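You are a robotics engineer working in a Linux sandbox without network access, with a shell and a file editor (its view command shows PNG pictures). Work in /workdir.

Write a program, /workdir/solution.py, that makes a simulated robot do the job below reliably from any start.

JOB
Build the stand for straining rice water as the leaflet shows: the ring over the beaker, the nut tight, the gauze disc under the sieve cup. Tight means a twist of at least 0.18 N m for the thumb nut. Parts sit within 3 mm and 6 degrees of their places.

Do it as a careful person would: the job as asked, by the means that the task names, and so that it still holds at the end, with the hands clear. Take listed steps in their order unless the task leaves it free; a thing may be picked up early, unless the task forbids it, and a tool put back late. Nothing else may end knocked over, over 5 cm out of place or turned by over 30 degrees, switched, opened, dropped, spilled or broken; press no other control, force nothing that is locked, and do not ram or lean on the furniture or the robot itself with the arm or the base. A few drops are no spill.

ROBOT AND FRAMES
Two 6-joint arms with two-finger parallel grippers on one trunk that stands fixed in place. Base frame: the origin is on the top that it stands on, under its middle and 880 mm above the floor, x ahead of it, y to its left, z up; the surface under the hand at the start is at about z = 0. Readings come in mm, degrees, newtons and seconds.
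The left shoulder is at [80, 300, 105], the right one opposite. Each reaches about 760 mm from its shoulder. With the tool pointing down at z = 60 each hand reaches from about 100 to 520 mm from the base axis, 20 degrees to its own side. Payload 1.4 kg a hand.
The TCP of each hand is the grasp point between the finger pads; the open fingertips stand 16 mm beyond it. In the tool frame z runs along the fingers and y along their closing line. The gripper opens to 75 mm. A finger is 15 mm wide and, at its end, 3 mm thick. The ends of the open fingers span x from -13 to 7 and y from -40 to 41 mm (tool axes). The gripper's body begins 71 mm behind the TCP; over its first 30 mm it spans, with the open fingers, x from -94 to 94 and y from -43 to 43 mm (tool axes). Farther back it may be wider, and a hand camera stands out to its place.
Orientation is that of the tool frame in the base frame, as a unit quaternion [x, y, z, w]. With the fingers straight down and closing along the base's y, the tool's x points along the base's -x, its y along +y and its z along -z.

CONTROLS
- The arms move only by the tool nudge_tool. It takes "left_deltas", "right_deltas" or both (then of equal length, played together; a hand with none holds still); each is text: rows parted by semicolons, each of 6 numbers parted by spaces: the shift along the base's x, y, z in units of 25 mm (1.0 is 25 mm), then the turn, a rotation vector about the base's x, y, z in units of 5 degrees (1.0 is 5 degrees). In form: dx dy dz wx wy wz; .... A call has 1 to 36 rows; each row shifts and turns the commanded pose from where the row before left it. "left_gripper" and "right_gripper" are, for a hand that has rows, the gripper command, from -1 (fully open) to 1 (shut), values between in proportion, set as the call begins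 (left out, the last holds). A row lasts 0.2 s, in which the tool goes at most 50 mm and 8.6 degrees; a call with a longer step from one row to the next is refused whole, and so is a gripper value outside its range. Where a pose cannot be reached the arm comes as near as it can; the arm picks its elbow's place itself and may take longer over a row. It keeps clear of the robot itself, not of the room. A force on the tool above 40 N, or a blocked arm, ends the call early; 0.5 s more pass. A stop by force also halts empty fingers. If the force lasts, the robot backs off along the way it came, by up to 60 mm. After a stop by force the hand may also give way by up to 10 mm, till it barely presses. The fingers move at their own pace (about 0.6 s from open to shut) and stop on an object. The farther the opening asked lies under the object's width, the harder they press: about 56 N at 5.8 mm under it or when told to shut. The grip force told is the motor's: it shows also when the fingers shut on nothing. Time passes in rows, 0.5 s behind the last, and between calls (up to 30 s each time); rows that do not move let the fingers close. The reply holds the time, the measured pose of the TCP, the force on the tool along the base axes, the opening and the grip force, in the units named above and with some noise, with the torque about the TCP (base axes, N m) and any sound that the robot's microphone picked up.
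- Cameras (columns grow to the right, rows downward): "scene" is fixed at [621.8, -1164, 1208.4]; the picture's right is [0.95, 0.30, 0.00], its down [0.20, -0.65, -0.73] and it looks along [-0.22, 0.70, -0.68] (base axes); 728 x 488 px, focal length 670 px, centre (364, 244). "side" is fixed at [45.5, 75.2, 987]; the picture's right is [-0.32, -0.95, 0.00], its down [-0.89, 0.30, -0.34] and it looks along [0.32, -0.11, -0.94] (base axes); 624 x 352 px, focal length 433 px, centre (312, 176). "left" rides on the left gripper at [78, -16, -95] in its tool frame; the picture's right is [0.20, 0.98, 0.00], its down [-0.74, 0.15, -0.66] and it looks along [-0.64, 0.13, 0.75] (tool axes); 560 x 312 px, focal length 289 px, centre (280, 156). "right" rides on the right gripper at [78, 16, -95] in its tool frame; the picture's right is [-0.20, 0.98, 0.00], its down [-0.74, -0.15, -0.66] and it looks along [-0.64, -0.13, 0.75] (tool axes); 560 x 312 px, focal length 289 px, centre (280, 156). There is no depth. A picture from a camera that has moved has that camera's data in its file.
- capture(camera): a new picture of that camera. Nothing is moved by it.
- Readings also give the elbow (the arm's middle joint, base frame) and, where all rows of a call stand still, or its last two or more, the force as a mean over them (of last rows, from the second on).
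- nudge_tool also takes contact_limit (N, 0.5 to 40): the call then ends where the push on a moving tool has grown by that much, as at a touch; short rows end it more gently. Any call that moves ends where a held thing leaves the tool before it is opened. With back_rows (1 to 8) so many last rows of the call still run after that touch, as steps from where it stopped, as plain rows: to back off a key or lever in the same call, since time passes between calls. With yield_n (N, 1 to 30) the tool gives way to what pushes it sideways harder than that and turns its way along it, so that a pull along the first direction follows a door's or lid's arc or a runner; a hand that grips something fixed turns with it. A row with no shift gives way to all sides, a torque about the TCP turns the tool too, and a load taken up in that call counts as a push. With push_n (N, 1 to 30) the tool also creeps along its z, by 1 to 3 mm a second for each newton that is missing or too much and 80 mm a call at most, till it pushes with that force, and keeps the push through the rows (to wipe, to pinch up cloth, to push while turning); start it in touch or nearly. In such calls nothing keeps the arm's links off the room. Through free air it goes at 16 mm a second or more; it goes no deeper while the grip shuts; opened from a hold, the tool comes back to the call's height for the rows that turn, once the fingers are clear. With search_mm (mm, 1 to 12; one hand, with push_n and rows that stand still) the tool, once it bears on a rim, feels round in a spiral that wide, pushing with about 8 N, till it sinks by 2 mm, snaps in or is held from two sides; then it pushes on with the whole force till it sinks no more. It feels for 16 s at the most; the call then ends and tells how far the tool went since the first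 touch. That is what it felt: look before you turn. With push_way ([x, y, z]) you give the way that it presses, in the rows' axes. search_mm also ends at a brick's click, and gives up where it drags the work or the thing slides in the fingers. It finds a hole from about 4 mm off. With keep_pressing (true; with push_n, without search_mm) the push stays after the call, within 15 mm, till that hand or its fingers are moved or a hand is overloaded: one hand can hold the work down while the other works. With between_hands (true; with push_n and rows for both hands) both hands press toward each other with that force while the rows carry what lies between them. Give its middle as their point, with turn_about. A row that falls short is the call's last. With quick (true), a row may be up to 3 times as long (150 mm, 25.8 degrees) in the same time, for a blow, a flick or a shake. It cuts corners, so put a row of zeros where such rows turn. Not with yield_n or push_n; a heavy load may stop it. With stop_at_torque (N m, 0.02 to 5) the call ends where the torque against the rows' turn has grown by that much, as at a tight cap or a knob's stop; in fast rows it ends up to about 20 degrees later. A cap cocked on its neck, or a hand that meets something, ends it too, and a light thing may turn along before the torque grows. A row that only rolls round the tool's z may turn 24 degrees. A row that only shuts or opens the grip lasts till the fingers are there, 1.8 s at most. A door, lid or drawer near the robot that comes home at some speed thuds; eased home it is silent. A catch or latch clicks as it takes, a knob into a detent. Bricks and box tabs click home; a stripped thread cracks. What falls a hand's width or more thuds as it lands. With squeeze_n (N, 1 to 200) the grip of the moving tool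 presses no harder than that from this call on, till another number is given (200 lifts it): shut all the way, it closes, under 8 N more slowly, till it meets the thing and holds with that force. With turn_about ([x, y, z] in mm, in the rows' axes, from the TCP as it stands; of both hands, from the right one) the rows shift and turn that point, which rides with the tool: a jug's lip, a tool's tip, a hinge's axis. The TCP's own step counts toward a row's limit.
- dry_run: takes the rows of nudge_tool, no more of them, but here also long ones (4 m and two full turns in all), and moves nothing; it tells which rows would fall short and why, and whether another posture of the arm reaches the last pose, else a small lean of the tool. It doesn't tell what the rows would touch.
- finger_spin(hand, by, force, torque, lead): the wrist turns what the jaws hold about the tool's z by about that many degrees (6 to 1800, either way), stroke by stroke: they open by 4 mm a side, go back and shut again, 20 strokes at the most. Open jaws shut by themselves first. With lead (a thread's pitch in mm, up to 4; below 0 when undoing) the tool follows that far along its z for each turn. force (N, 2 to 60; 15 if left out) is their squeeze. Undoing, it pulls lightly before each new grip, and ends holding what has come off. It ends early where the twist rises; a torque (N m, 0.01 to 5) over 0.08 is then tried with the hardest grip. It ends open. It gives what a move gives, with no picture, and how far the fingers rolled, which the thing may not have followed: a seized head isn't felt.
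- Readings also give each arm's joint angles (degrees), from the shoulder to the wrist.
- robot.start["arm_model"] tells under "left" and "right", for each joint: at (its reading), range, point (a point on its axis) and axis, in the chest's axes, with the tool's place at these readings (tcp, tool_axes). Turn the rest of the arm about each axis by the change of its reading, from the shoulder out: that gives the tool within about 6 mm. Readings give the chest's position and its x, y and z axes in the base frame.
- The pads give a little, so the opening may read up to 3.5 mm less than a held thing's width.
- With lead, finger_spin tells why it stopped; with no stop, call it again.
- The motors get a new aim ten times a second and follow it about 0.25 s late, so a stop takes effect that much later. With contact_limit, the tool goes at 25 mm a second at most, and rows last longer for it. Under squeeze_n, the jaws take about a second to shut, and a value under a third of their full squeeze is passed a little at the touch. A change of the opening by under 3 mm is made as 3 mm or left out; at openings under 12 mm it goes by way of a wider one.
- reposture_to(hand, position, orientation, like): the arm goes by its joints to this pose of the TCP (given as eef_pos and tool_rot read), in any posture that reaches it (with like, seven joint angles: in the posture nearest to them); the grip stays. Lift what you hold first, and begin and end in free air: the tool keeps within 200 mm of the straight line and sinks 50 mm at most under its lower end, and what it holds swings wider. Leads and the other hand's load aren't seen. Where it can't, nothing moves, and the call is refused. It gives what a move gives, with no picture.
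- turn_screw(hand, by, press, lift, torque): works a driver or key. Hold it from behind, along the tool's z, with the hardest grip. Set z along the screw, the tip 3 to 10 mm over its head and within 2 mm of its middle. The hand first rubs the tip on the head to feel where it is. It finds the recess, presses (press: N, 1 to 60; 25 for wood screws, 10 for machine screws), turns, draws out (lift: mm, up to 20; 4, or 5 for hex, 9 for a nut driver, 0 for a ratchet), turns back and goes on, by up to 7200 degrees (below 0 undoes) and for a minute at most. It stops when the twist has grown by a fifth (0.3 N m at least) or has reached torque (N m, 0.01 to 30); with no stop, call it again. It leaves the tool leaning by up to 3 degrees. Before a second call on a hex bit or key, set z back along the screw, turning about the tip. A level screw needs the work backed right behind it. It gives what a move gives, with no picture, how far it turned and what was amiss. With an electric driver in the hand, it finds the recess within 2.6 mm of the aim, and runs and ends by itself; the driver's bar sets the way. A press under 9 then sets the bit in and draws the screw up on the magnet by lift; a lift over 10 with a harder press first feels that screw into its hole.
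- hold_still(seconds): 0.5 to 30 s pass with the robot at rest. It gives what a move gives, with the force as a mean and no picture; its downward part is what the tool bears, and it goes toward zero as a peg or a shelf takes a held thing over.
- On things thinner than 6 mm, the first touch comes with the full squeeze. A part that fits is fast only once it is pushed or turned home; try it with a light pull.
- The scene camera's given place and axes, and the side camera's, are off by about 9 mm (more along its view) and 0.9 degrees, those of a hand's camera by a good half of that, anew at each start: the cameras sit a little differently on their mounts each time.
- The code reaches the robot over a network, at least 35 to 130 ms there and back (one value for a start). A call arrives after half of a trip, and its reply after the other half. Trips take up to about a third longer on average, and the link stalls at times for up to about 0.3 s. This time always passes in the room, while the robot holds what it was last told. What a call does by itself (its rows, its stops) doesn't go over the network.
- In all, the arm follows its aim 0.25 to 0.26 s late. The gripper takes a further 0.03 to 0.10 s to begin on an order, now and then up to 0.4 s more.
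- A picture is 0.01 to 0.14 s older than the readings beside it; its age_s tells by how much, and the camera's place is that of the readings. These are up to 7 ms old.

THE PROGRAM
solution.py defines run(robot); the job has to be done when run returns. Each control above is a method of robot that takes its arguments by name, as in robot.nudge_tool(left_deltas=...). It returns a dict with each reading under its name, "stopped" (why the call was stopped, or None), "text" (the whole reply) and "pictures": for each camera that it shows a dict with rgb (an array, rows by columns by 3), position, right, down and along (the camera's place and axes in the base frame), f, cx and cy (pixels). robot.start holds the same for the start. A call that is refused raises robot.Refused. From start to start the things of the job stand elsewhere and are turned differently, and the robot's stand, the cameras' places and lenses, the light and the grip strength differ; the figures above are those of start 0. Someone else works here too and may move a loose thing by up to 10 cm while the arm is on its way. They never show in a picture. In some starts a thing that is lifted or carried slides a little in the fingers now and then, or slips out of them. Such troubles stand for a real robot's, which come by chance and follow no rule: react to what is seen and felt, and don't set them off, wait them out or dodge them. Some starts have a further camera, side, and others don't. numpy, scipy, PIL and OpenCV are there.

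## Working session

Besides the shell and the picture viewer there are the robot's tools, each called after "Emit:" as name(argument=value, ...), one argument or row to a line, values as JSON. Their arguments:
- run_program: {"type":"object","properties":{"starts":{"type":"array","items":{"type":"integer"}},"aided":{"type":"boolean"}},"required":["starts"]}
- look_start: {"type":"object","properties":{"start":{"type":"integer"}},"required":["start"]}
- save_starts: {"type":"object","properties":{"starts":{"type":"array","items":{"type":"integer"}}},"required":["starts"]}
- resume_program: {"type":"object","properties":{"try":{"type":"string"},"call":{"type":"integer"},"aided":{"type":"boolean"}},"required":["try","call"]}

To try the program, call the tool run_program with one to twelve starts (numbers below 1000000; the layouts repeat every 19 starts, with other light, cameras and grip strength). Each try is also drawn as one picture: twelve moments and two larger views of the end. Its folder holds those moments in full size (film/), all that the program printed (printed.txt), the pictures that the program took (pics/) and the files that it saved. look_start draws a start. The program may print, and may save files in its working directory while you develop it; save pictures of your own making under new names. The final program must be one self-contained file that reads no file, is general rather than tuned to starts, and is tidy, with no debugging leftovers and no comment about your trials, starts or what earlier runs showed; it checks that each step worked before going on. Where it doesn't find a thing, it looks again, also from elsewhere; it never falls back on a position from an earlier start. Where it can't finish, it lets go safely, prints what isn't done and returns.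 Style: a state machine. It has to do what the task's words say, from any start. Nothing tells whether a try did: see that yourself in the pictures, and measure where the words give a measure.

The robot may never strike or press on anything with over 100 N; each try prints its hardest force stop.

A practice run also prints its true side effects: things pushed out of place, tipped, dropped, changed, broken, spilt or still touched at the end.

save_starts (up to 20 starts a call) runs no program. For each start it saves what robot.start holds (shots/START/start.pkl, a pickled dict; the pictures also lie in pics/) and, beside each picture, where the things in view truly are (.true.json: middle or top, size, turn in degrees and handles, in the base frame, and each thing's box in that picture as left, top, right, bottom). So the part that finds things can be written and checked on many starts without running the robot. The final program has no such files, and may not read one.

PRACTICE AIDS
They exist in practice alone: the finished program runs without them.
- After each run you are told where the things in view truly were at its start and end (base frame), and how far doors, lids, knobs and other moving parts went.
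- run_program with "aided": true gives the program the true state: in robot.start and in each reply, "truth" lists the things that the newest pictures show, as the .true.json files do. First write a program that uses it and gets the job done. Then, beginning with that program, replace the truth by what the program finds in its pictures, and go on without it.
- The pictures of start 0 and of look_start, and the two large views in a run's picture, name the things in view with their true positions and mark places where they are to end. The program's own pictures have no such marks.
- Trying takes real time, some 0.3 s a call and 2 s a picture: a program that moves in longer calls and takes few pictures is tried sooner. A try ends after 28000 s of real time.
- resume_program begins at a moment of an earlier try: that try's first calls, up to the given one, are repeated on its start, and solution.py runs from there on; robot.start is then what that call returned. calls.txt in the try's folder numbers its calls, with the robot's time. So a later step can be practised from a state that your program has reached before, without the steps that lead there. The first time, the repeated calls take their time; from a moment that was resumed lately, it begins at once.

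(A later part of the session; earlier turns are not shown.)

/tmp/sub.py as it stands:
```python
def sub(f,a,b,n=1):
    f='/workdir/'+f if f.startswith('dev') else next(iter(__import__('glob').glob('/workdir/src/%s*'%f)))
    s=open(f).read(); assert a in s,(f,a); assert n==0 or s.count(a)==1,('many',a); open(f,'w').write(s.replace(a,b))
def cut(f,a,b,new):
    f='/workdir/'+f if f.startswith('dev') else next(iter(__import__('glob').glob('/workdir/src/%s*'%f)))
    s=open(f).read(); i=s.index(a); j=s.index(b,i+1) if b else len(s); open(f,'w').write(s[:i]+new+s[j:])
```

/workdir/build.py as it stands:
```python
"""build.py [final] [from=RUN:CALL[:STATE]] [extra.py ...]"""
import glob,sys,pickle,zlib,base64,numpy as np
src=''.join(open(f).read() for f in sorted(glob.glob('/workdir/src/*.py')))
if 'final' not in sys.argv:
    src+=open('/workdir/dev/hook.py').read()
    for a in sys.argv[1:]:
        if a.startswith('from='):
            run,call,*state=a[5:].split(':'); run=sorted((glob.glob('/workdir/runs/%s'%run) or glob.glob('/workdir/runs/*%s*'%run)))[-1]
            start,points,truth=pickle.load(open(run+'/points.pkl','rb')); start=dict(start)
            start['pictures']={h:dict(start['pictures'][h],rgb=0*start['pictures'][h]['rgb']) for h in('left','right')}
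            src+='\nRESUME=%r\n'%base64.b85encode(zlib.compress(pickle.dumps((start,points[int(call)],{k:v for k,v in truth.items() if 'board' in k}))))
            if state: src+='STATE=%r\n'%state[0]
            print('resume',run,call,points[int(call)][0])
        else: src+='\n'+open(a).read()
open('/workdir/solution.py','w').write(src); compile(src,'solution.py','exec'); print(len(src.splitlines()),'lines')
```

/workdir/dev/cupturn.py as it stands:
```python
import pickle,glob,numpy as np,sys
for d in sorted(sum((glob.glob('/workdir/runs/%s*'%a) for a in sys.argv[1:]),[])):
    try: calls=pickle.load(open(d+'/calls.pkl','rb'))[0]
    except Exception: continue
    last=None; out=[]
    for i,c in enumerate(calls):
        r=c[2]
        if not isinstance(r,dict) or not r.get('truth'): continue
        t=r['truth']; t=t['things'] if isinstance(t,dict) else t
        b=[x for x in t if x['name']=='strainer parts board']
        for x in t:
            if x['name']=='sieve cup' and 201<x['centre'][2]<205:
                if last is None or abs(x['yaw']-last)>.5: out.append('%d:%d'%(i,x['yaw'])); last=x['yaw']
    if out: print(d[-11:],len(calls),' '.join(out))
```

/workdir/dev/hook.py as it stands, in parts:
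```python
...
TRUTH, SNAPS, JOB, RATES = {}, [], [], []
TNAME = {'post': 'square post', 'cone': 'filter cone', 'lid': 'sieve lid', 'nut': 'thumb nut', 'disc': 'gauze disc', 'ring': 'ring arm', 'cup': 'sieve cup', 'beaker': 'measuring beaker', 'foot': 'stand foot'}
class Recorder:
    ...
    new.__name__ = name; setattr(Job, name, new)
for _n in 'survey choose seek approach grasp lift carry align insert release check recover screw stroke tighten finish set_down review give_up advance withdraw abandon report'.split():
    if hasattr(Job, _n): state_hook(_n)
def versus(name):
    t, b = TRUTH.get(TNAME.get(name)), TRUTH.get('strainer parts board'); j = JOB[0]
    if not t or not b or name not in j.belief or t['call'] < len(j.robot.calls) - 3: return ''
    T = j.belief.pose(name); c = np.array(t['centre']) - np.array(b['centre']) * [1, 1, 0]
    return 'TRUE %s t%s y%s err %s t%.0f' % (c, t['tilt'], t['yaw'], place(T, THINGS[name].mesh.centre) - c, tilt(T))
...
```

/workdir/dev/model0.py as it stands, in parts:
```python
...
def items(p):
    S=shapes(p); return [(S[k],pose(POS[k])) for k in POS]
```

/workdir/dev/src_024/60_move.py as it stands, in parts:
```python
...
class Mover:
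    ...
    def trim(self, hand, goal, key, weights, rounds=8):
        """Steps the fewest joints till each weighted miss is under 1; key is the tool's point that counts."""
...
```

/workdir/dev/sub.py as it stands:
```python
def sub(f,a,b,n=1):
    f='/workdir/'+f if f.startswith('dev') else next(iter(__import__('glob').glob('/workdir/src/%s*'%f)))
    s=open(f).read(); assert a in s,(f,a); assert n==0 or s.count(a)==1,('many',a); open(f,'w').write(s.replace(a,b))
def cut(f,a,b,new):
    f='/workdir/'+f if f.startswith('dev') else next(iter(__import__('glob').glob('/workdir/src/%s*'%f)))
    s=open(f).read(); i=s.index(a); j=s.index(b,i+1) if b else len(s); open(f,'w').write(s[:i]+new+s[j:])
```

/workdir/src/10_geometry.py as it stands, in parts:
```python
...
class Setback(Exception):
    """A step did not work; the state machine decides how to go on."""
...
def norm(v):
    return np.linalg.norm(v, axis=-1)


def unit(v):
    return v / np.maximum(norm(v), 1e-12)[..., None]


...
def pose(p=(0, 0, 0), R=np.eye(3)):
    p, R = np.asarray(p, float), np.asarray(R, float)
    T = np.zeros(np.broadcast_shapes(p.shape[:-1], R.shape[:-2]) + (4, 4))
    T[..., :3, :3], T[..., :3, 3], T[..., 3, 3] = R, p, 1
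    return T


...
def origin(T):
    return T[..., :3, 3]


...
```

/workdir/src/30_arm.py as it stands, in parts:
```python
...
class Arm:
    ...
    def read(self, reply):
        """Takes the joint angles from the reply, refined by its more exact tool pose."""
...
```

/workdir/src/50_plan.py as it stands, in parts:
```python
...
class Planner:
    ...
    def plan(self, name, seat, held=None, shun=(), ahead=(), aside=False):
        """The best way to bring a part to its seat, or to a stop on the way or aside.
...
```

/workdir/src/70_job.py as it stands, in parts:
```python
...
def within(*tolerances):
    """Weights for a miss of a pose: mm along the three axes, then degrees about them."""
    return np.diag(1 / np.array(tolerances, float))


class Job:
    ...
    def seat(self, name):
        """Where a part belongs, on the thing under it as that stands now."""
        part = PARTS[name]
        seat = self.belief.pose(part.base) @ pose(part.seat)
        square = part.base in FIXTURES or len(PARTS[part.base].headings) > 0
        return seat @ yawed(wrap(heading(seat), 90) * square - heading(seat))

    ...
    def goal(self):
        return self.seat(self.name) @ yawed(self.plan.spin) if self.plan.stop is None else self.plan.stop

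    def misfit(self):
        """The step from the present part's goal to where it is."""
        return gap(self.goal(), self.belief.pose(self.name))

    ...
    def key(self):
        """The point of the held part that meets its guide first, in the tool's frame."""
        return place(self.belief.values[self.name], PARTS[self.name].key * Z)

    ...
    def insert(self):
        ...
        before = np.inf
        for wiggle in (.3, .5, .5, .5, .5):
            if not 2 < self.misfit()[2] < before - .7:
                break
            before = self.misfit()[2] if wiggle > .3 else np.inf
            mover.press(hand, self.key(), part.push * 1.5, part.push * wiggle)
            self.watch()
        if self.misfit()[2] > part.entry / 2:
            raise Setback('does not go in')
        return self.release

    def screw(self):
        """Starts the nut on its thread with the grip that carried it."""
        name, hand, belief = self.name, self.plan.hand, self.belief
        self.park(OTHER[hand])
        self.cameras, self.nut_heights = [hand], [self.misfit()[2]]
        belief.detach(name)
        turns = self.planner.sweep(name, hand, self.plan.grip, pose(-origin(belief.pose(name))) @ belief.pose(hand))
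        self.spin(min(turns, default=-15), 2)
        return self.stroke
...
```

```bash
cd /workdir && sed -i 's/    last=None; out=\[\]/    last=None; out=[]\n    if not isinstance(calls,list) or len(calls[0])!=3: continue/' dev/cupturn.py && python3 dev/cupturn.py 01 02; python3 - <<'EOF'
import pickle
c=pickle.load(open('/workdir/runs/024_start3/calls.pkl','rb'))[0]
for i in range(556,583):
    r=c[i][2]; t=r['truth']; t=t['things'] if isinstance(t,dict) else t
    print(i,c[i][0][:5],r.get('t'),[(x['centre'],x['yaw'],x['tilt']) for x in t if x['name'] in('sieve cup','gauze disc')],[l for l in r['text'].splitlines() if 'heard' in l])
EOF
```

```text
018_start25 148 90:-90
/019_start0 789 640:-88 686:-89 712:-88 713:-89
/021_start1 870 730:-90 768:-130 794:-133 821:-136 841:-133
/022_start1 62 1:-133
/023_start2 630 544:-89 611:-90
024_start11 631 570:-90
/024_start3 624 556:-90 580:-85
/024_start7 620 557:-89 558:-90 559:-89 562:-90
/024_start9 657 591:-90 632:-91
556 nudge 959.7 [([405.0, -34.0, 174.0], -152.0, 1), ([404.0, -57.0, 204.0], -90.0, 1)] []
557 nudge 961.0 [([404.0, -34.0, 174.0], -152.0, 1), ([403.0, -57.0, 204.0], -90.0, 1)] []
558 nudge 962.0 [([404.0, -34.0, 174.0], -152.0, 1), ([403.0, -57.0, 204.0], -90.0, 1)] []
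559 captu None [([404.0, -34.0, 174.0], -152.0, 1), ([403.0, -57.0, 204.0], -90.0, 1)] []
560 captu None [([404.0, -34.0, 174.0], -152.0, 1), ([403.0, -57.0, 204.0], -90.0, 1)] []
561 nudge 964.0 [([404.0, -34.0, 174.0], -152.0, 1), ([403.0, -57.0, 203.0], -90.0, 1)] []
562 nudge 966.2 [([404.0, -34.0, 174.0], -152.0, 1), ([403.0, -57.0, 203.0], -90.0, 1)] []
563 nudge 967.1 [([404.0, -34.0, 174.0], -152.0, 1), ([403.0, -57.0, 203.0], -90.0, 1)] []
564 nudge 968.1 [([404.0, -34.0, 174.0], -152.0, 1), ([403.0, -57.0, 203.0], -90.0, 1)] []
565 captu None [([404.0, -34.0, 174.0], -152.0, 1), ([403.0, -57.0, 203.0], -90.0, 1)] []
566 captu None [([404.0, -34.0, 174.0], -152.0, 1), ([403.0, -57.0, 203.0], -90.0, 1)] []
567 repos 970.4 [([404.0, -34.0, 174.0], -152.0, 1), ([403.0, -57.0, 203.0], -90.0, 1)] []
568 nudge 975.6 [([404.0, -34.0, 174.0], -152.0, 1), ([403.0, -57.0, 203.0], -90.0, 1)] []
569 repos 976.4 [([404.0, -34.0, 174.0], -152.0, 1), ([403.0, -57.0, 203.0], -90.0, 1)] []
570 nudge 979.7 [([404.0, -34.0, 174.0], -152.0, 1), ([403.0, -57.0, 203.0], -90.0, 1)] []
571 repos 981.9 [([404.0, -34.0, 174.0], -152.0, 1), ([403.0, -57.0, 203.0], -90.0, 1)] []
572 nudge 987.9 [([404.0, -34.0, 174.0], -152.0, 1), ([403.0, -57.0, 203.0], -90.0, 1)] []
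573 captu None [([404.0, -34.0, 174.0], -152.0, 1), ([403.0, -57.0, 203.0], -90.0, 1)] []
574 nudge 989.5 [([404.0, -34.0, 174.0], -152.0, 1), ([403.0, -57.0, 203.0], -90.0, 1)] []
575 nudge 991.3 [([404.0, -34.0, 174.0], -152.0, 1), ([403.0, -57.0, 203.0], -90.0, 1)] []
576 repos 992.1 [([404.0, -34.0, 174.0], -152.0, 1), ([403.0, -57.0, 203.0], -90.0, 1)] []
577 nudge 993.8 [([404.0, -34.0, 174.0], -152.0, 1), ([403.0, -57.0, 203.0], -90.0, 1)] []
578 captu None [([404.0, -34.0, 174.0], -152.0, 1), ([403.0, -57.0, 203.0], -90.0, 1)] []
579 nudge 995.6 [([405.0, -34.0, 174.0], -152.0, 1), ([404.0, -57.0, 203.0], -90.0, 1)] []
580 repos 996.3 [([404.0, -34.0, 174.0], -151.0, 1), ([406.0, -58.0, 203.0], -85.0, 1)] []
581 nudge 997.5 [([404.0, -34.0, 174.0], -151.0, 1), ([406.0, -58.0, 203.0], -85.0, 1)] []
582 nudge 999.3 [([404.0, -34.0, 174.0], -151.0, 1), ([406.0, -58.0, 203.0], -85.0, 1)] []
```

```bash
cd /workdir && export OMP_NUM_THREADS=1 OPENBLAS_NUM_THREADS=1; ./L 021_start1 755 772 150 | cut -c1-150; python3 - <<'EOF'
import pickle
c=pickle.load(open('/workdir/runs/021_start1/calls.pkl','rb'))[0]
for i in range(764,771):
    r=c[i][2]; t=r['truth']; t=t['things'] if isinstance(t,dict) else t
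    print(i,c[i][0][:5],r.get('t'),[(x['centre'],x['yaw'],x['tilt']) for x in t if x['name'] in('sieve cup',)],r.get('left_eef_pos'),r.get('right_eef_pos'))
EOF
python3 - <<'EOF'
from PIL import Image
im=Image.open('/workdir/runs/024_start3/film/11_1068s.png'); print(im.size)
EOF
```

```text
755 look l lid True at [-68.1 -111 12.4 -0.2 -0.6 0.1] TRUE [-67 -111 28] t0 y17.0 err [-1.3 0 -0.1] t1 | fix=0.37 lid=0.36(1.1)
756 line l off [-0.5 1.1 -1.1 0.3 0.2 0.2] F [-0.7 1.3 0.5] w 40.0
756 trim True 0 [-0.5 1.1 -1.2 0.3 0.2 0.2]
758 jaws l (0, 30) 16.5
758 == lift ['lid'] t=1237.7
759 line l off [1.2 1.3 -2.5 0.4 0.2 0] F [0 -0.1 -3.2] w 16.5
760 look l lid False misfit [-87.3 -80.3 -178.1 -0.7 -0.7 0] slip [-1.2 -1.2 0.1 0.3 -0.2 0.1] TRUE [-67 -109 50] t0 y17.0 err [-0.7 -1.1 0.1] t0 | fi
760 == recover ['lid'] t=1239.7
761 look l lid False misfit [-87.4 -80.4 -178.1 -0.7 -0.7 -0.1] slip [-1.2 -1.2 0.1 0.3 -0.2 0.1] TRUE [-67 -109 50] t0 y17.0 err [-0.9 -1.1 0.2] t0 |
763 jaws l (40,) 40.5
764 line l off [0.6 -1.9 -1.6 -0.1 0.1 0.2] F [0.4 0.7 -1.4] w 40.5
766 jaws l (75,) 75.0
766 == choose ['lid'] t=1247.0
766 == seek ['lid'] t=1247.0
766 route l 2 to [-177 308 202] [-2 -27 107 81 83 -21]
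768 route r 2 to [-175 -214 158] [31 -16 111 81 87 -28]
771 look r None None | fix=0.42
771 search lid True [-66.5 -108.8 12 0 0 -0.3] TRUE [-67 -109 28] t0 y17.0 err [0.5 0.2 -0.5] t0 | lid=0.00(0.0) lid=0.65(2.0) lid=0.07(0.2) lid=0.09(
771 == choose ['lid'] t=1257.8
771 plan left pitch 45 bearing -30 > -30 
771 == approach ['lid'] t=1257.8
771 route r 2 to [-160 -292 202] [-2 -27 107 81 83 -21]
764 nudge 1245.0 [([404.0, -57.0, 203.0], -90.0, 1)] [311.9, -95.1, 91.7] [225.0, -298.0, 203.2]
765 nudge 1246.0 [([404.0, -57.0, 203.0], -90.0, 1)] [311.6, -94.9, 91.1] [224.9, -298.0, 203.1]
766 nudge 1247.0 [([404.0, -57.0, 203.0], -90.0, 1)] [311.6, -95.0, 91.1] [224.9, -298.0, 203.1]
767 repos 1247.9 [([404.0, -57.0, 203.0], -90.0, 1)] [311.6, -95.0, 91.2] [224.8, -298.0, 203.0]
768 nudge 1253.9 [([392.0, -53.0, 203.0], -130.0, 1)] [213.0, 303.7, 199.5] [224.3, -298.0, 202.9]
769 repos 1255.0 [([392.0, -53.0, 203.0], -130.0, 1)] [212.6, 303.6, 199.4] [224.4, -298.2, 202.9]
770 nudge 1257.8 [([392.0, -53.0, 203.0], -130.0, 1)] [212.3, 303.5, 199.3] [217.0, -219.2, 159.9]
(640, 400)
```

```bash
cd /workdir && export OMP_NUM_THREADS=1 OPENBLAS_NUM_THREADS=1 && python3 - <<'EOF'
exec(open('/workdir/dev/sub.py').read())
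sub('70','''            raise Setback('does not go in')
        return self.release
''','''            raise Setback('does not go in')
        return self.release if part.base in ('foot', 'post') else self.centre

    def centre(self):
        """Uses the play of a part in its guide to bring it over the beaker, as the stand leans a little."""
        hand = self.plan.hand
        way = (origin(self.seat('beaker')) - origin(self.goal())) * [1, 1, 0]
        shift = unit(way) * min(norm(way) + .5, 1.8) - self.misfit()[:3] * [1, 1, 0] + Z / 2
        self.mover.trim(hand, pose(shift) @ self.belief.pose(hand), self.key(), within(.6, .6, 1, 1.5, 1.5, 1.5), 2)
        return self.release
''')
sub('dev/hook.py',"'survey choose","'centre survey choose")
EOF
cat > dev/fin.py <<'EOF'
"""fin.py RUN...: last true offsets from the nominal places"""
import pickle,glob,numpy as np,sys
N={'square post':(20,46,105),'measuring beaker':(20,-28,68.5),'ring arm':(20,-3.5,163),'thumb nut':(20,46,181),'filter cone':(20,-28,153),'gauze disc':(20,-28,174.5),'sieve cup':(20,-50.1,204),'sieve lid':(20,-28,229.5)}
for d in sorted(sum((glob.glob('/workdir/runs/%s*'%a) for a in sys.argv[1:]),[])):
    T=pickle.load(open(d+'/points.pkl','rb'))[2]
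    if 'strainer parts board' not in T: continue
    b=np.array(T['strainer parts board']['centre'])*[1,1,0]
    print(d[-11:],' '.join('%s(%s)%s'%(k.split()[k!='ring arm'][:4],','.join('%.0f'%v for v in np.array(T[k]['centre'])-b-n),'y%d'%T[k]['yaw'] if k in('ring arm','sieve cup') else '') for k,n in N.items() if k in T).replace('-0','0'))
EOF
python3 dev/fin.py 023 024; python3 build.py
```

```text
023_start16 post(0,0,0) beak(-1,0,0) ring(0,0,-1)y-91 nut(0,-1,0) cone(0,-1,-1) disc(1,-2,0) cup(-116,193,-175)y128 lid(-150,-113,-202)
023_start18 post(0,-1,0) beak(-1,0,0) ring(0,-2,-1)y-90 nut(107,-99,-158) cone(85,183,-93) disc(-37,196,-154) cup(10,-102,-175)y0 lid(-129,-131,-202)
/023_start2 post(1,-1,0) beak(1,0,0) ring(1,-2,-1)y-90 nut(1,-2,0) cone(1,-1,-1) disc(1,-1,0) cup(2,-2,-1)y-90 lid(3,-2,0)
/023_start4 post(0,-1,0) beak(-1,0,0) ring(0,-2,-1)y-90 nut(126,-146,-161) cone(85,183,-93) disc(-23,183,-154) cup(10,-102,-175)y0 lid(-136,-118,-202)
024_start11 post(0,-1,0) beak(0,1,0) ring(-1,-2,-1)y-91 nut(0,-2,0) cone(-2,-1,-1) disc(-2,-2,0) cup(-3,-2,-1)y-90 lid(-2,-3,0)
/024_start3 post(1,-1,0) beak(-1,0,0) ring(0,-2,-1)y-91 nut(1,-2,0) cone(0,-2,-1) disc(0,-3,0) cup(1,-3,-1)y-85 lid(1,-4,0)
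/024_start4 post(0,0,0) beak(-1,0,0) ring(0,0,-1)y-91 nut(0,-1,0) cone(-1,0,-1) disc(0,0,0) cup(-80,190,-175)y30 lid(-136,-118,-202)
/024_start5 post(0,0,0) beak(-1,0,0) ring(0,-2,-1)y-91 nut(0,-1,0) cone(0,-1,-1) disc(1,-1,0) cup(-114,129,-175)y-6 lid(-157,-121,-202)
/024_start7 post(0,-1,0) beak(-1,0,0) ring(0,-2,-1)y-91 nut(0,-2,0) cone(-2,-1,-1) disc(-2,-2,0) cup(-2,-2,-1)y-90 lid(-1,-3,0)
/024_start9 post(0,0,0) beak(0,0,0) ring(0,-2,-1)y-90 nut(1,-1,0) cone(0,-2,-1) disc(0,-3,0) cup(0,-4,-1)y-91 lid(1,-4,0)
2255 lines
```

Emit:
run_program(
  starts=[19,23,24,27,29,30],
  aided=true,
)

```text
start 19: the program ran to its end; ended at 1264 s after 725 calls; force stops 0; side effects: none; picture: runs/025_start19/film.png
truly, at the start (base frame, mm): square post middle [503.0, 35.0, 91.0], turned -90.0 degrees; measuring beaker middle [257.0, 137.0, 55.0], turned 13.0 degrees; ring arm middle [285.0, -5.0, 30.0], turned -90.0 degrees; filter cone middle [490.0, 150.0, 60.0], turned -90.0 degrees; gauze disc middle [382.0, 150.0, 21.0], turned -90.0 degrees; sieve cup middle [415.0, -157.0, 29.0], turned 0.0 degrees; sieve lid middle [229.0, -149.0, 27.0], turned 77.0 degrees; thumb nut middle [526.0, -133.0, 20.0], turned 75.0 degrees; saucepan middle [353.0, -321.0, 42.0], turned -175.0 degrees; kitchen scale middle [290.0, 315.0, 9.0], turned -88.0 degrees; kitchen scale tare button middle [206.0, 257.0, 19.0], slid to -0.0 (shut 0.0, open 2.0); plastic jar middle [455.0, 488.0, 309.0], turned -90.0 degrees; steel bowl middle [325.0, -565.0, 26.0], turned -90.0 degrees; stand foot middle [405.0, -5.0, 40.0], turned -90.0 degrees; strainer parts board middle [385.0, -5.0, 35.0], turned -90.0 degrees; funnel middle [615.0, -550.0, 41.0], turned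 -50.0 degrees
truly, at the end (base frame, mm): square post middle [406.0, 40.0, 105.0], turned -90.0 degrees; measuring beaker middle [404.0, -33.0, 69.0], turned 17.0 degrees; ring arm middle [405.0, -10.0, 162.0], turned -91.0 degrees; filter cone middle [404.0, -34.0, 152.0], turned -105.0 degrees; gauze disc middle [405.0, -35.0, 174.0], turned -91.0 degrees; sieve cup middle [404.0, -56.0, 203.0], turned -90.0 degrees; sieve lid middle [404.0, -33.0, 229.0], turned 124.0 degrees; thumb nut middle [406.0, 40.0, 181.0], turned 60.0 degrees; kitchen scale tare button middle [206.0, 257.0, 19.0], slid to -0.0 (shut 0.0, open 2.0); kitchen scale middle [290.0, 315.0, 9.0], turned -88.0 degrees; saucepan middle [353.0, -321.0, 42.0], turned -175.0 degrees; steel bowl middle [325.0, -565.0, 26.0], turned -90.0 degrees; plastic jar middle [455.0, 488.0, 309.0], turned -90.0 degrees; top drawer unit drawer middle [152.0, -525.0, -125.0], slid to 0.0 (shut 0.0, open 475.0); stand foot middle [405.0, -5.0, 40.0], turned -90.0 degrees; strainer parts board middle [385.0, -5.0, 35.0], turned -90.0 degrees
truly, parts that move: kitchen scale tare button slides from 0 (shut) to 2 (open) mm: -0 at the start, -0 to -0 on the way, -0 at the end; top drawer unit drawer slides from 0 (shut) to 475 (open) mm: 0 at the start, 0 to 0 on the way, 0 at the end
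The stand is built.
calls 726 pictures 142 cpu 139

start 23: the program ran to its end; ended at 1300 s after 711 calls; force stops 0; side effects: none; picture: runs/025_start23/film.png
truly, at the start (base frame, mm): square post middle [503.0, 35.0, 91.0], turned -90.0 degrees; measuring beaker middle [155.0, 100.0, 27.0], turned 101.0 degrees; ring arm middle [285.0, -5.0, 30.0], turned -90.0 degrees; filter cone middle [490.0, 150.0, 60.0], turned -90.0 degrees; gauze disc middle [382.0, 150.0, 21.0], turned -90.0 degrees; sieve cup middle [415.0, -157.0, 29.0], turned 0.0 degrees; sieve lid middle [269.0, -151.0, 28.0], turned -54.0 degrees; thumb nut middle [533.0, -104.0, 20.0], turned -168.0 degrees; saucepan middle [353.0, -321.0, 42.0], turned -175.0 degrees; kitchen scale middle [290.0, 315.0, 9.0], turned -88.0 degrees; kitchen scale tare button middle [206.0, 257.0, 19.0], slid to -0.0 (shut 0.0, open 2.0); plastic jar middle [455.0, 488.0, 309.0], turned -90.0 degrees; steel bowl middle [325.0, -565.0, 26.0], turned -90.0 degrees; stand foot middle [405.0, -5.0, 40.0], turned -90.0 degrees; strainer parts board middle [385.0, -5.0, 35.0], turned -90.0 degrees; jar lid middle [455.0, 488.0, 372.0], turned -90.0 degrees
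truly, at the end (base frame, mm): square post middle [405.0, 40.0, 105.0], turned -90.0 degrees; measuring beaker middle [405.0, -32.0, 69.0], turned -27.0 degrees; ring arm middle [405.0, -10.0, 162.0], turned -91.0 degrees; filter cone middle [404.0, -35.0, 152.0], turned -102.0 degrees; gauze disc middle [404.0, -34.0, 174.0], turned -90.0 degrees; sieve cup middle [403.0, -58.0, 203.0], turned -90.0 degrees; sieve lid middle [402.0, -37.0, 229.0], turned -38.0 degrees; thumb nut middle [405.0, 39.0, 181.0], turned 173.0 degrees; kitchen scale tare button middle [206.0, 257.0, 19.0], slid to -0.0 (shut 0.0, open 2.0); kitchen scale middle [290.0, 315.0, 9.0], turned -88.0 degrees; saucepan middle [353.0, -321.0, 42.0], turned -175.0 degrees; steel bowl middle [325.0, -565.0, 26.0], turned -90.0 degrees; plastic jar middle [455.0, 488.0, 309.0], turned -90.0 degrees; jar lid middle [455.0, 488.0, 372.0], turned -90.0 degrees; top drawer unit drawer middle [152.0, -525.0, -125.0], slid to 0.0 (shut 0.0, open 475.0); stand foot middle [405.0, -5.0, 40.0], turned -90.0 degrees
truly, parts that move: kitchen scale tare button slides from 0 (shut) to 2 (open) mm: -0 at the start, -0 to -0 on the way, -0 at the end; top drawer unit drawer slides from 0 (shut) to 475 (open) mm: 0 at the start, 0 to 0 on the way, 0 at the end
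cup: no free way for the right arm
The stand is built.
calls 712 pictures 141 cpu 181

start 24: the program ran to its end; ended at 1215 s after 699 calls; force stops 0; side effects: none; picture: runs/025_start24/film.png
truly, at the start (base frame, mm): square post middle [503.0, 85.0, 91.0], turned -90.0 degrees; measuring beaker middle [239.0, 193.0, 55.0], turned 38.0 degrees; ring arm middle [285.0, 45.0, 30.0], turned -90.0 degrees; filter cone middle [490.0, 200.0, 60.0], turned -90.0 degrees; gauze disc middle [374.0, 239.0, 21.0], turned 93.0 degrees; sieve cup middle [415.0, -107.0, 29.0], turned 0.0 degrees; sieve lid middle [248.0, -104.0, 28.0], turned -90.0 degrees; thumb nut middle [525.0, -44.0, 20.0], turned -62.0 degrees; saucepan middle [353.0, -271.0, 42.0], turned -175.0 degrees; kitchen scale middle [290.0, 365.0, 9.0], turned -88.0 degrees; kitchen scale tare button middle [206.0, 307.0, 19.0], slid to -0.0 (shut 0.0, open 2.0); steel bowl middle [325.0, -515.0, 26.0], turned -90.0 degrees; stand foot middle [405.0, 45.0, 40.0], turned -90.0 degrees; strainer parts board middle [385.0, 45.0, 35.0], turned -90.0 degrees; funnel middle [615.0, -500.0, 41.0], turned -50.0 degrees; plastic jar middle [455.0, 538.0, 309.0], turned -90.0 degrees
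truly, at the end (base frame, mm): square post middle [406.0, 91.0, 105.0], turned -90.0 degrees; measuring beaker middle [405.0, 17.0, 69.0], turned 38.0 degrees; ring arm middle [405.0, 40.0, 162.0], turned -91.0 degrees; filter cone middle [405.0, 17.0, 152.0], turned -92.0 degrees; gauze disc middle [405.0, 16.0, 174.0], turned 112.0 degrees; sieve cup middle [405.0, -6.0, 203.0], turned -90.0 degrees; sieve lid middle [405.0, 16.0, 229.0], turned -76.0 degrees; thumb nut middle [406.0, 90.0, 181.0], turned -32.0 degrees; kitchen scale tare button middle [206.0, 307.0, 19.0], slid to -0.0 (shut 0.0, open 2.0); kitchen scale middle [290.0, 365.0, 9.0], turned -88.0 degrees; steel bowl middle [325.0, -515.0, 26.0], turned -90.0 degrees; saucepan middle [353.0, -271.0, 42.0], turned -175.0 degrees; plastic jar middle [455.0, 538.0, 309.0], turned -90.0 degrees; strainer middle [303.0, -672.0, 20.0], turned -170.0 degrees; steel tumbler middle [485.0, -585.0, 48.0], turned -90.0 degrees; stand foot middle [405.0, 45.0, 40.0], turned -90.0 degrees
truly, parts that move: kitchen scale tare button slides from 0 (shut) to 2 (open) mm: -0 at the start, -0 to -0 on the way, -0 at the end
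The stand is built.
calls 700 pictures 135 cpu 148

start 27: the program ran to its end; ended at 1209 s after 702 calls; force stops 0; side effects: none; picture: runs/025_start27/film.png
truly, at the start (base frame, mm): square post middle [503.0, 35.0, 91.0], turned -90.0 degrees; measuring beaker middle [279.0, 115.0, 55.0], turned -96.0 degrees; ring arm middle [285.0, -5.0, 30.0], turned -90.0 degrees; filter cone middle [490.0, 150.0, 60.0], turned -90.0 degrees; gauze disc middle [382.0, 150.0, 21.0], turned -90.0 degrees; sieve cup middle [415.0, -157.0, 29.0], turned 0.0 degrees; sieve lid middle [224.0, -153.0, 25.0], turned 39.0 degrees; thumb nut middle [532.0, -87.0, 20.0], turned 70.0 degrees; saucepan middle [353.0, -321.0, 42.0], turned -175.0 degrees; kitchen scale middle [290.0, 315.0, 9.0], turned -88.0 degrees; kitchen scale tare button middle [206.0, 257.0, 19.0], slid to -0.0 (shut 0.0, open 2.0); plastic jar middle [455.0, 488.0, 309.0], turned -90.0 degrees; steel bowl middle [325.0, -565.0, 26.0], turned -90.0 degrees; stand foot middle [405.0, -5.0, 40.0], turned -90.0 degrees; strainer parts board middle [385.0, -5.0, 35.0], turned -90.0 degrees; jar lid middle [455.0, 488.0, 372.0], turned -90.0 degrees
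truly, at the end (base frame, mm): square post middle [405.0, 40.0, 105.0], turned -90.0 degrees; measuring beaker middle [404.0, -33.0, 69.0], turned -96.0 degrees; ring arm middle [405.0, -10.0, 162.0], turned -90.0 degrees; filter cone middle [404.0, -34.0, 152.0], turned -107.0 degrees; gauze disc middle [405.0, -34.0, 174.0], turned -93.0 degrees; sieve cup middle [405.0, -56.0, 203.0], turned -90.0 degrees; sieve lid middle [406.0, -35.0, 229.0], turned 88.0 degrees; thumb nut middle [406.0, 39.0, 181.0], turned 54.0 degrees; kitchen scale tare button middle [206.0, 257.0, 19.0], slid to -0.0 (shut 0.0, open 2.0); kitchen scale middle [290.0, 315.0, 9.0], turned -88.0 degrees; saucepan middle [353.0, -321.0, 42.0], turned -175.0 degrees; steel bowl middle [325.0, -565.0, 26.0], turned -90.0 degrees; plastic jar middle [455.0, 488.0, 309.0], turned -90.0 degrees; jar lid middle [455.0, 488.0, 372.0], turned -90.0 degrees; top drawer unit drawer middle [152.0, -525.0, -125.0], slid to 0.0 (shut 0.0, open 475.0); stand foot middle [405.0, -5.0, 40.0], turned -90.0 degrees
truly, parts that move: kitchen scale tare button slides from 0 (shut) to 2 (open) mm: -0 at the start, -0 to -0 on the way, -0 at the end; top drawer unit drawer slides from 0 (shut) to 475 (open) mm: 0 at the start, 0 to 0 on the way, 0 at the end
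The stand is built.
calls 703 pictures 132 cpu 144

start 29: the program ran to its end; ended at 1100 s after 600 calls; force stops 0; side effects: none; picture: runs/025_start29/film.png
truly, at the start (base frame, mm): square post middle [453.0, 35.0, 91.0], turned -90.0 degrees; measuring beaker middle [211.0, 153.0, 55.0], turned -90.0 degrees; ring arm middle [235.0, -5.0, 30.0], turned -90.0 degrees; filter cone middle [440.0, 150.0, 60.0], turned -90.0 degrees; gauze disc middle [325.0, 177.0, 21.0], turned 138.0 degrees; sieve cup middle [412.0, -158.0, 29.0], turned -172.0 degrees; sieve lid middle [235.0, -157.0, 28.0], turned -90.0 degrees; thumb nut middle [446.0, -78.0, 20.0], turned -7.0 degrees; saucepan middle [303.0, -321.0, 42.0], turned -175.0 degrees; kitchen scale middle [240.0, 315.0, 9.0], turned -88.0 degrees; kitchen scale tare button middle [156.0, 257.0, 19.0], slid to -0.0 (shut 0.0, open 2.0); plastic jar middle [405.0, 488.0, 309.0], turned -90.0 degrees; stand foot middle [355.0, -5.0, 40.0], turned -90.0 degrees; funnel middle [565.0, -550.0, 41.0], turned -50.0 degrees; steel bowl middle [275.0, -565.0, 26.0], turned -90.0 degrees; strainer parts board middle [335.0, -5.0, 35.0], turned -90.0 degrees
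truly, at the end (base frame, mm): square post middle [355.0, 40.0, 105.0], turned -90.0 degrees; measuring beaker middle [354.0, -33.0, 69.0], turned -90.0 degrees; ring arm middle [355.0, -10.0, 162.0], turned -91.0 degrees; filter cone middle [356.0, -35.0, 152.0], turned -90.0 degrees; gauze disc middle [356.0, -35.0, 174.0], turned 138.0 degrees; sieve cup middle [356.0, -57.0, 203.0], turned -90.0 degrees; sieve lid middle [357.0, -35.0, 229.0], turned -85.0 degrees; thumb nut middle [356.0, 39.0, 181.0], turned 8.0 degrees; kitchen scale middle [240.0, 315.0, 9.0], turned -88.0 degrees; kitchen scale tare button middle [156.0, 257.0, 19.0], slid to -0.0 (shut 0.0, open 2.0); saucepan middle [303.0, -321.0, 42.0], turned -175.0 degrees; steel bowl middle [275.0, -565.0, 26.0], turned -90.0 degrees; plastic jar middle [405.0, 488.0, 309.0], turned -90.0 degrees; jar lid middle [405.0, 488.0, 372.0], turned -90.0 degrees; stand foot middle [355.0, -5.0, 40.0], turned -90.0 degrees; strainer parts board middle [335.0, -5.0, 35.0], turned -90.0 degrees
truly, parts that move: kitchen scale tare button slides from 0 (shut) to 2 (open) mm: -0 at the start, -0 to -0 on the way, -0 at the end
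The stand is built.
calls 601 pictures 122 cpu 152

start 30: the program ran to its end; ended at 1775 s after 1051 calls; force stops 0; side effects: none; picture: runs/025_start30/film.png
truly, at the start (base frame, mm): square post middle [503.0, 135.0, 91.0], turned -90.0 degrees; measuring beaker middle [255.0, 236.0, 55.0], turned -63.0 degrees; ring arm middle [285.0, 95.0, 30.0], turned -90.0 degrees; filter cone middle [490.0, 250.0, 60.0], turned -90.0 degrees; gauze disc middle [354.0, 257.0, 21.0], turned 150.0 degrees; sieve cup middle [415.0, -57.0, 29.0], turned 0.0 degrees; sieve lid middle [283.0, -46.0, 28.0], turned 101.0 degrees; thumb nut middle [493.0, 86.0, 20.0], turned 21.0 degrees; saucepan middle [353.0, -221.0, 42.0], turned -175.0 degrees; kitchen scale middle [290.0, 415.0, 9.0], turned -88.0 degrees; steel bowl middle [325.0, -465.0, 26.0], turned -90.0 degrees; stand foot middle [405.0, 95.0, 40.0], turned -90.0 degrees; strainer parts board middle [385.0, 95.0, 35.0], turned -90.0 degrees; kitchen scale tare button middle [206.0, 357.0, 19.0], slid to -0.0 (shut 0.0, open 2.0); steel tumbler middle [485.0, -535.0, 48.0], turned -90.0 degrees; funnel middle [615.0, -450.0, 41.0], turned -50.0 degrees
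truly, at the end (base frame, mm): square post middle [407.0, 140.0, 105.0], turned -91.0 degrees; measuring beaker middle [407.0, 67.0, 69.0], turned -36.0 degrees; ring arm middle [406.0, 90.0, 162.0], turned -91.0 degrees; filter cone middle [405.0, 66.0, 152.0], turned -91.0 degrees; gauze disc middle [406.0, 67.0, 174.0], turned -168.0 degrees; sieve cup middle [405.0, 44.0, 203.0], turned -90.0 degrees; sieve lid middle [405.0, 66.0, 229.0], turned 109.0 degrees; thumb nut middle [407.0, 139.0, 181.0], turned -5.0 degrees; kitchen scale tare button middle [206.0, 357.0, 19.0], slid to -0.0 (shut 0.0, open 2.0); kitchen scale middle [290.0, 415.0, 9.0], turned -88.0 degrees; steel bowl middle [325.0, -465.0, 26.0], turned -90.0 degrees; saucepan middle [353.0, -221.0, 42.0], turned -175.0 degrees; strainer middle [303.0, -622.0, 20.0], turned -170.0 degrees; plastic jar middle [455.0, 588.0, 309.0], turned -90.0 degrees; jar lid middle [455.0, 588.0, 372.0], turned -90.0 degrees; steel tumbler middle [485.0, -535.0, 48.0], turned -90.0 degrees
truly, parts that move: kitchen scale tare button slides from 0 (shut) to 2 (open) mm: -0 at the start, -0 to -0 on the way, -0 at the end
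ring: missed
ring: missed
nut: no way to grip and place it
nut: no free way for the left arm
nut: no free way for the left arm
cup: missed
The stand is built.
calls 1052 pictures 188 cpu 238
```

```bash
cd /workdir; wc -l src/*; ./S 025 | head -120
```

```text
   231 src/10_geometry.py
   193 src/20_things.py
   239 src/30_arm.py
   162 src/40_view.py
   316 src/45_eyes.py
   279 src/50_plan.py
   226 src/60_move.py
   485 src/70_job.py
  2131 total
# 025_start19 The stand is built. | calls 726 pictures 142 cpu 139
   48 post[0.3 0.1 0.3 0.2]; 101 beaker[0.9 0.5 0.2 0]; 161 ring[0.2 0 1.3 0.4]; 187 SET_DOWN; 463 nut[0.2 0.5 0.4 0]; 515 cone[0.3 0.2 0.4 0]; 574 disc[0.5 0.6 1.2 0]; 597 SET_DOWN; 657 cup[1.1 0.2 0.3 0.4]; 711 lid[1.3 0.4 0.5 0]
# 025_start23 cup: no free way for the right arm | The stand is built. | calls 712 pictures 141 cpu 181
   4 SEEK; 56 post[0.3 0.3 0.2 0.1]; 79 SET_DOWN; 137 beaker[0.8 0.5 0.2 0]; 188 ring[1 0.2 1.7 0.7]; 210 SET_DOWN; 469 nut[0.2 0.7 0.3 0]; 528 cone[0.5 0 0.1 0]; 580 disc[0.6 0.8 0.2 0]; 600 RECOVER; 606 SET_DOWN; 653 cup[1.1 0.6 0.2 0.1]; 697 lid[0.9 0.5 0.3 0]
# 025_start24 The stand is built. | calls 700 pictures 135 cpu 148
   4 SEEK; 79 post[0.3 0.1 0.2 0.1]; 123 beaker[0.9 0.6 0.2 0]; 186 ring[0.7 0.2 1.4 0.4]; 448 nut[0.1 0.8 0.2 0]; 497 cone[0.1 0.1 0.3 0]; 551 disc[1.3 0.8 1 0]; 572 SET_DOWN; 638 cup[0.6 0.1 0.2 0.5]; 685 lid[0.4 0.3 0.2 0]
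# 025_start27 The stand is built. | calls 703 pictures 132 cpu 144
   49 post[0.2 0.1 0.1 0.2]; 94 beaker[0.8 0.3 0.2 0]; 180 ring[0.2 0.1 1.5 0.6]; 204 SET_DOWN; 465 nut[0.2 0.8 0.3 0]; 519 cone[0.7 0.1 0.4 0]; 567 disc[0.8 0.8 0.4 0]; 589 SET_DOWN; 646 cup[0.7 0.2 0.2 0.2]; 690 lid[1.5 0.5 0.2 0]
# 025_start29 The stand is built. | calls 601 pictures 122 cpu 152
   4 SEEK; 70 post[0.1 0 0.2 0.5]; 121 beaker[0.9 0.6 0.1 0]; 172 ring[0.6 0.3 1.2 0.2]; 399 nut[0.2 0.6 0.6 0]; 449 cone[0.4 0.2 0.5 0]; 498 disc[0.4 0.7 0.3 0]; 544 cup[0.9 0.1 0.7 0.2]; 588 lid[2 0.8 0.5 0]
# 025_start30 ring: missed | ring: missed | nut: no way to grip and place it | nut: no free way for the left arm | nut: no free way for the left arm | cup: missed | The stand is built. | calls 1052 pictures 188 cpu 238
   6 SEEK; 57 post[0.6 0.3 0.1 0.2]; 67 SEEK; 80 SEEK; 100 SET_DOWN; 152 beaker[0.7 0.5 0.2 0]; 171 RECOVER; 175 SEEK; 198 RECOVER; 201 SEEK; 225 SET_DOWN; 261 SET_DOWN; 298 SET_DOWN; 333 SET_DOWN; 367 SET_DOWN; 425 ring[0.2 0.3 1.6 0.5]; 429 RECOVER; 429 SEEK; 442 RECOVER; 465 RECOVER; 799 nut[0.8 0.8 0.7 0]; 848 cone[0.7 0.5 0.4 0]; 897 disc[0.9 0.9 0.8 0]; 920 RECOVER; 924 SEEK; 983 cup[0.6 0.3 0.2 0.3]; 1037 lid[0.3 0.4 0.3 0]
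```

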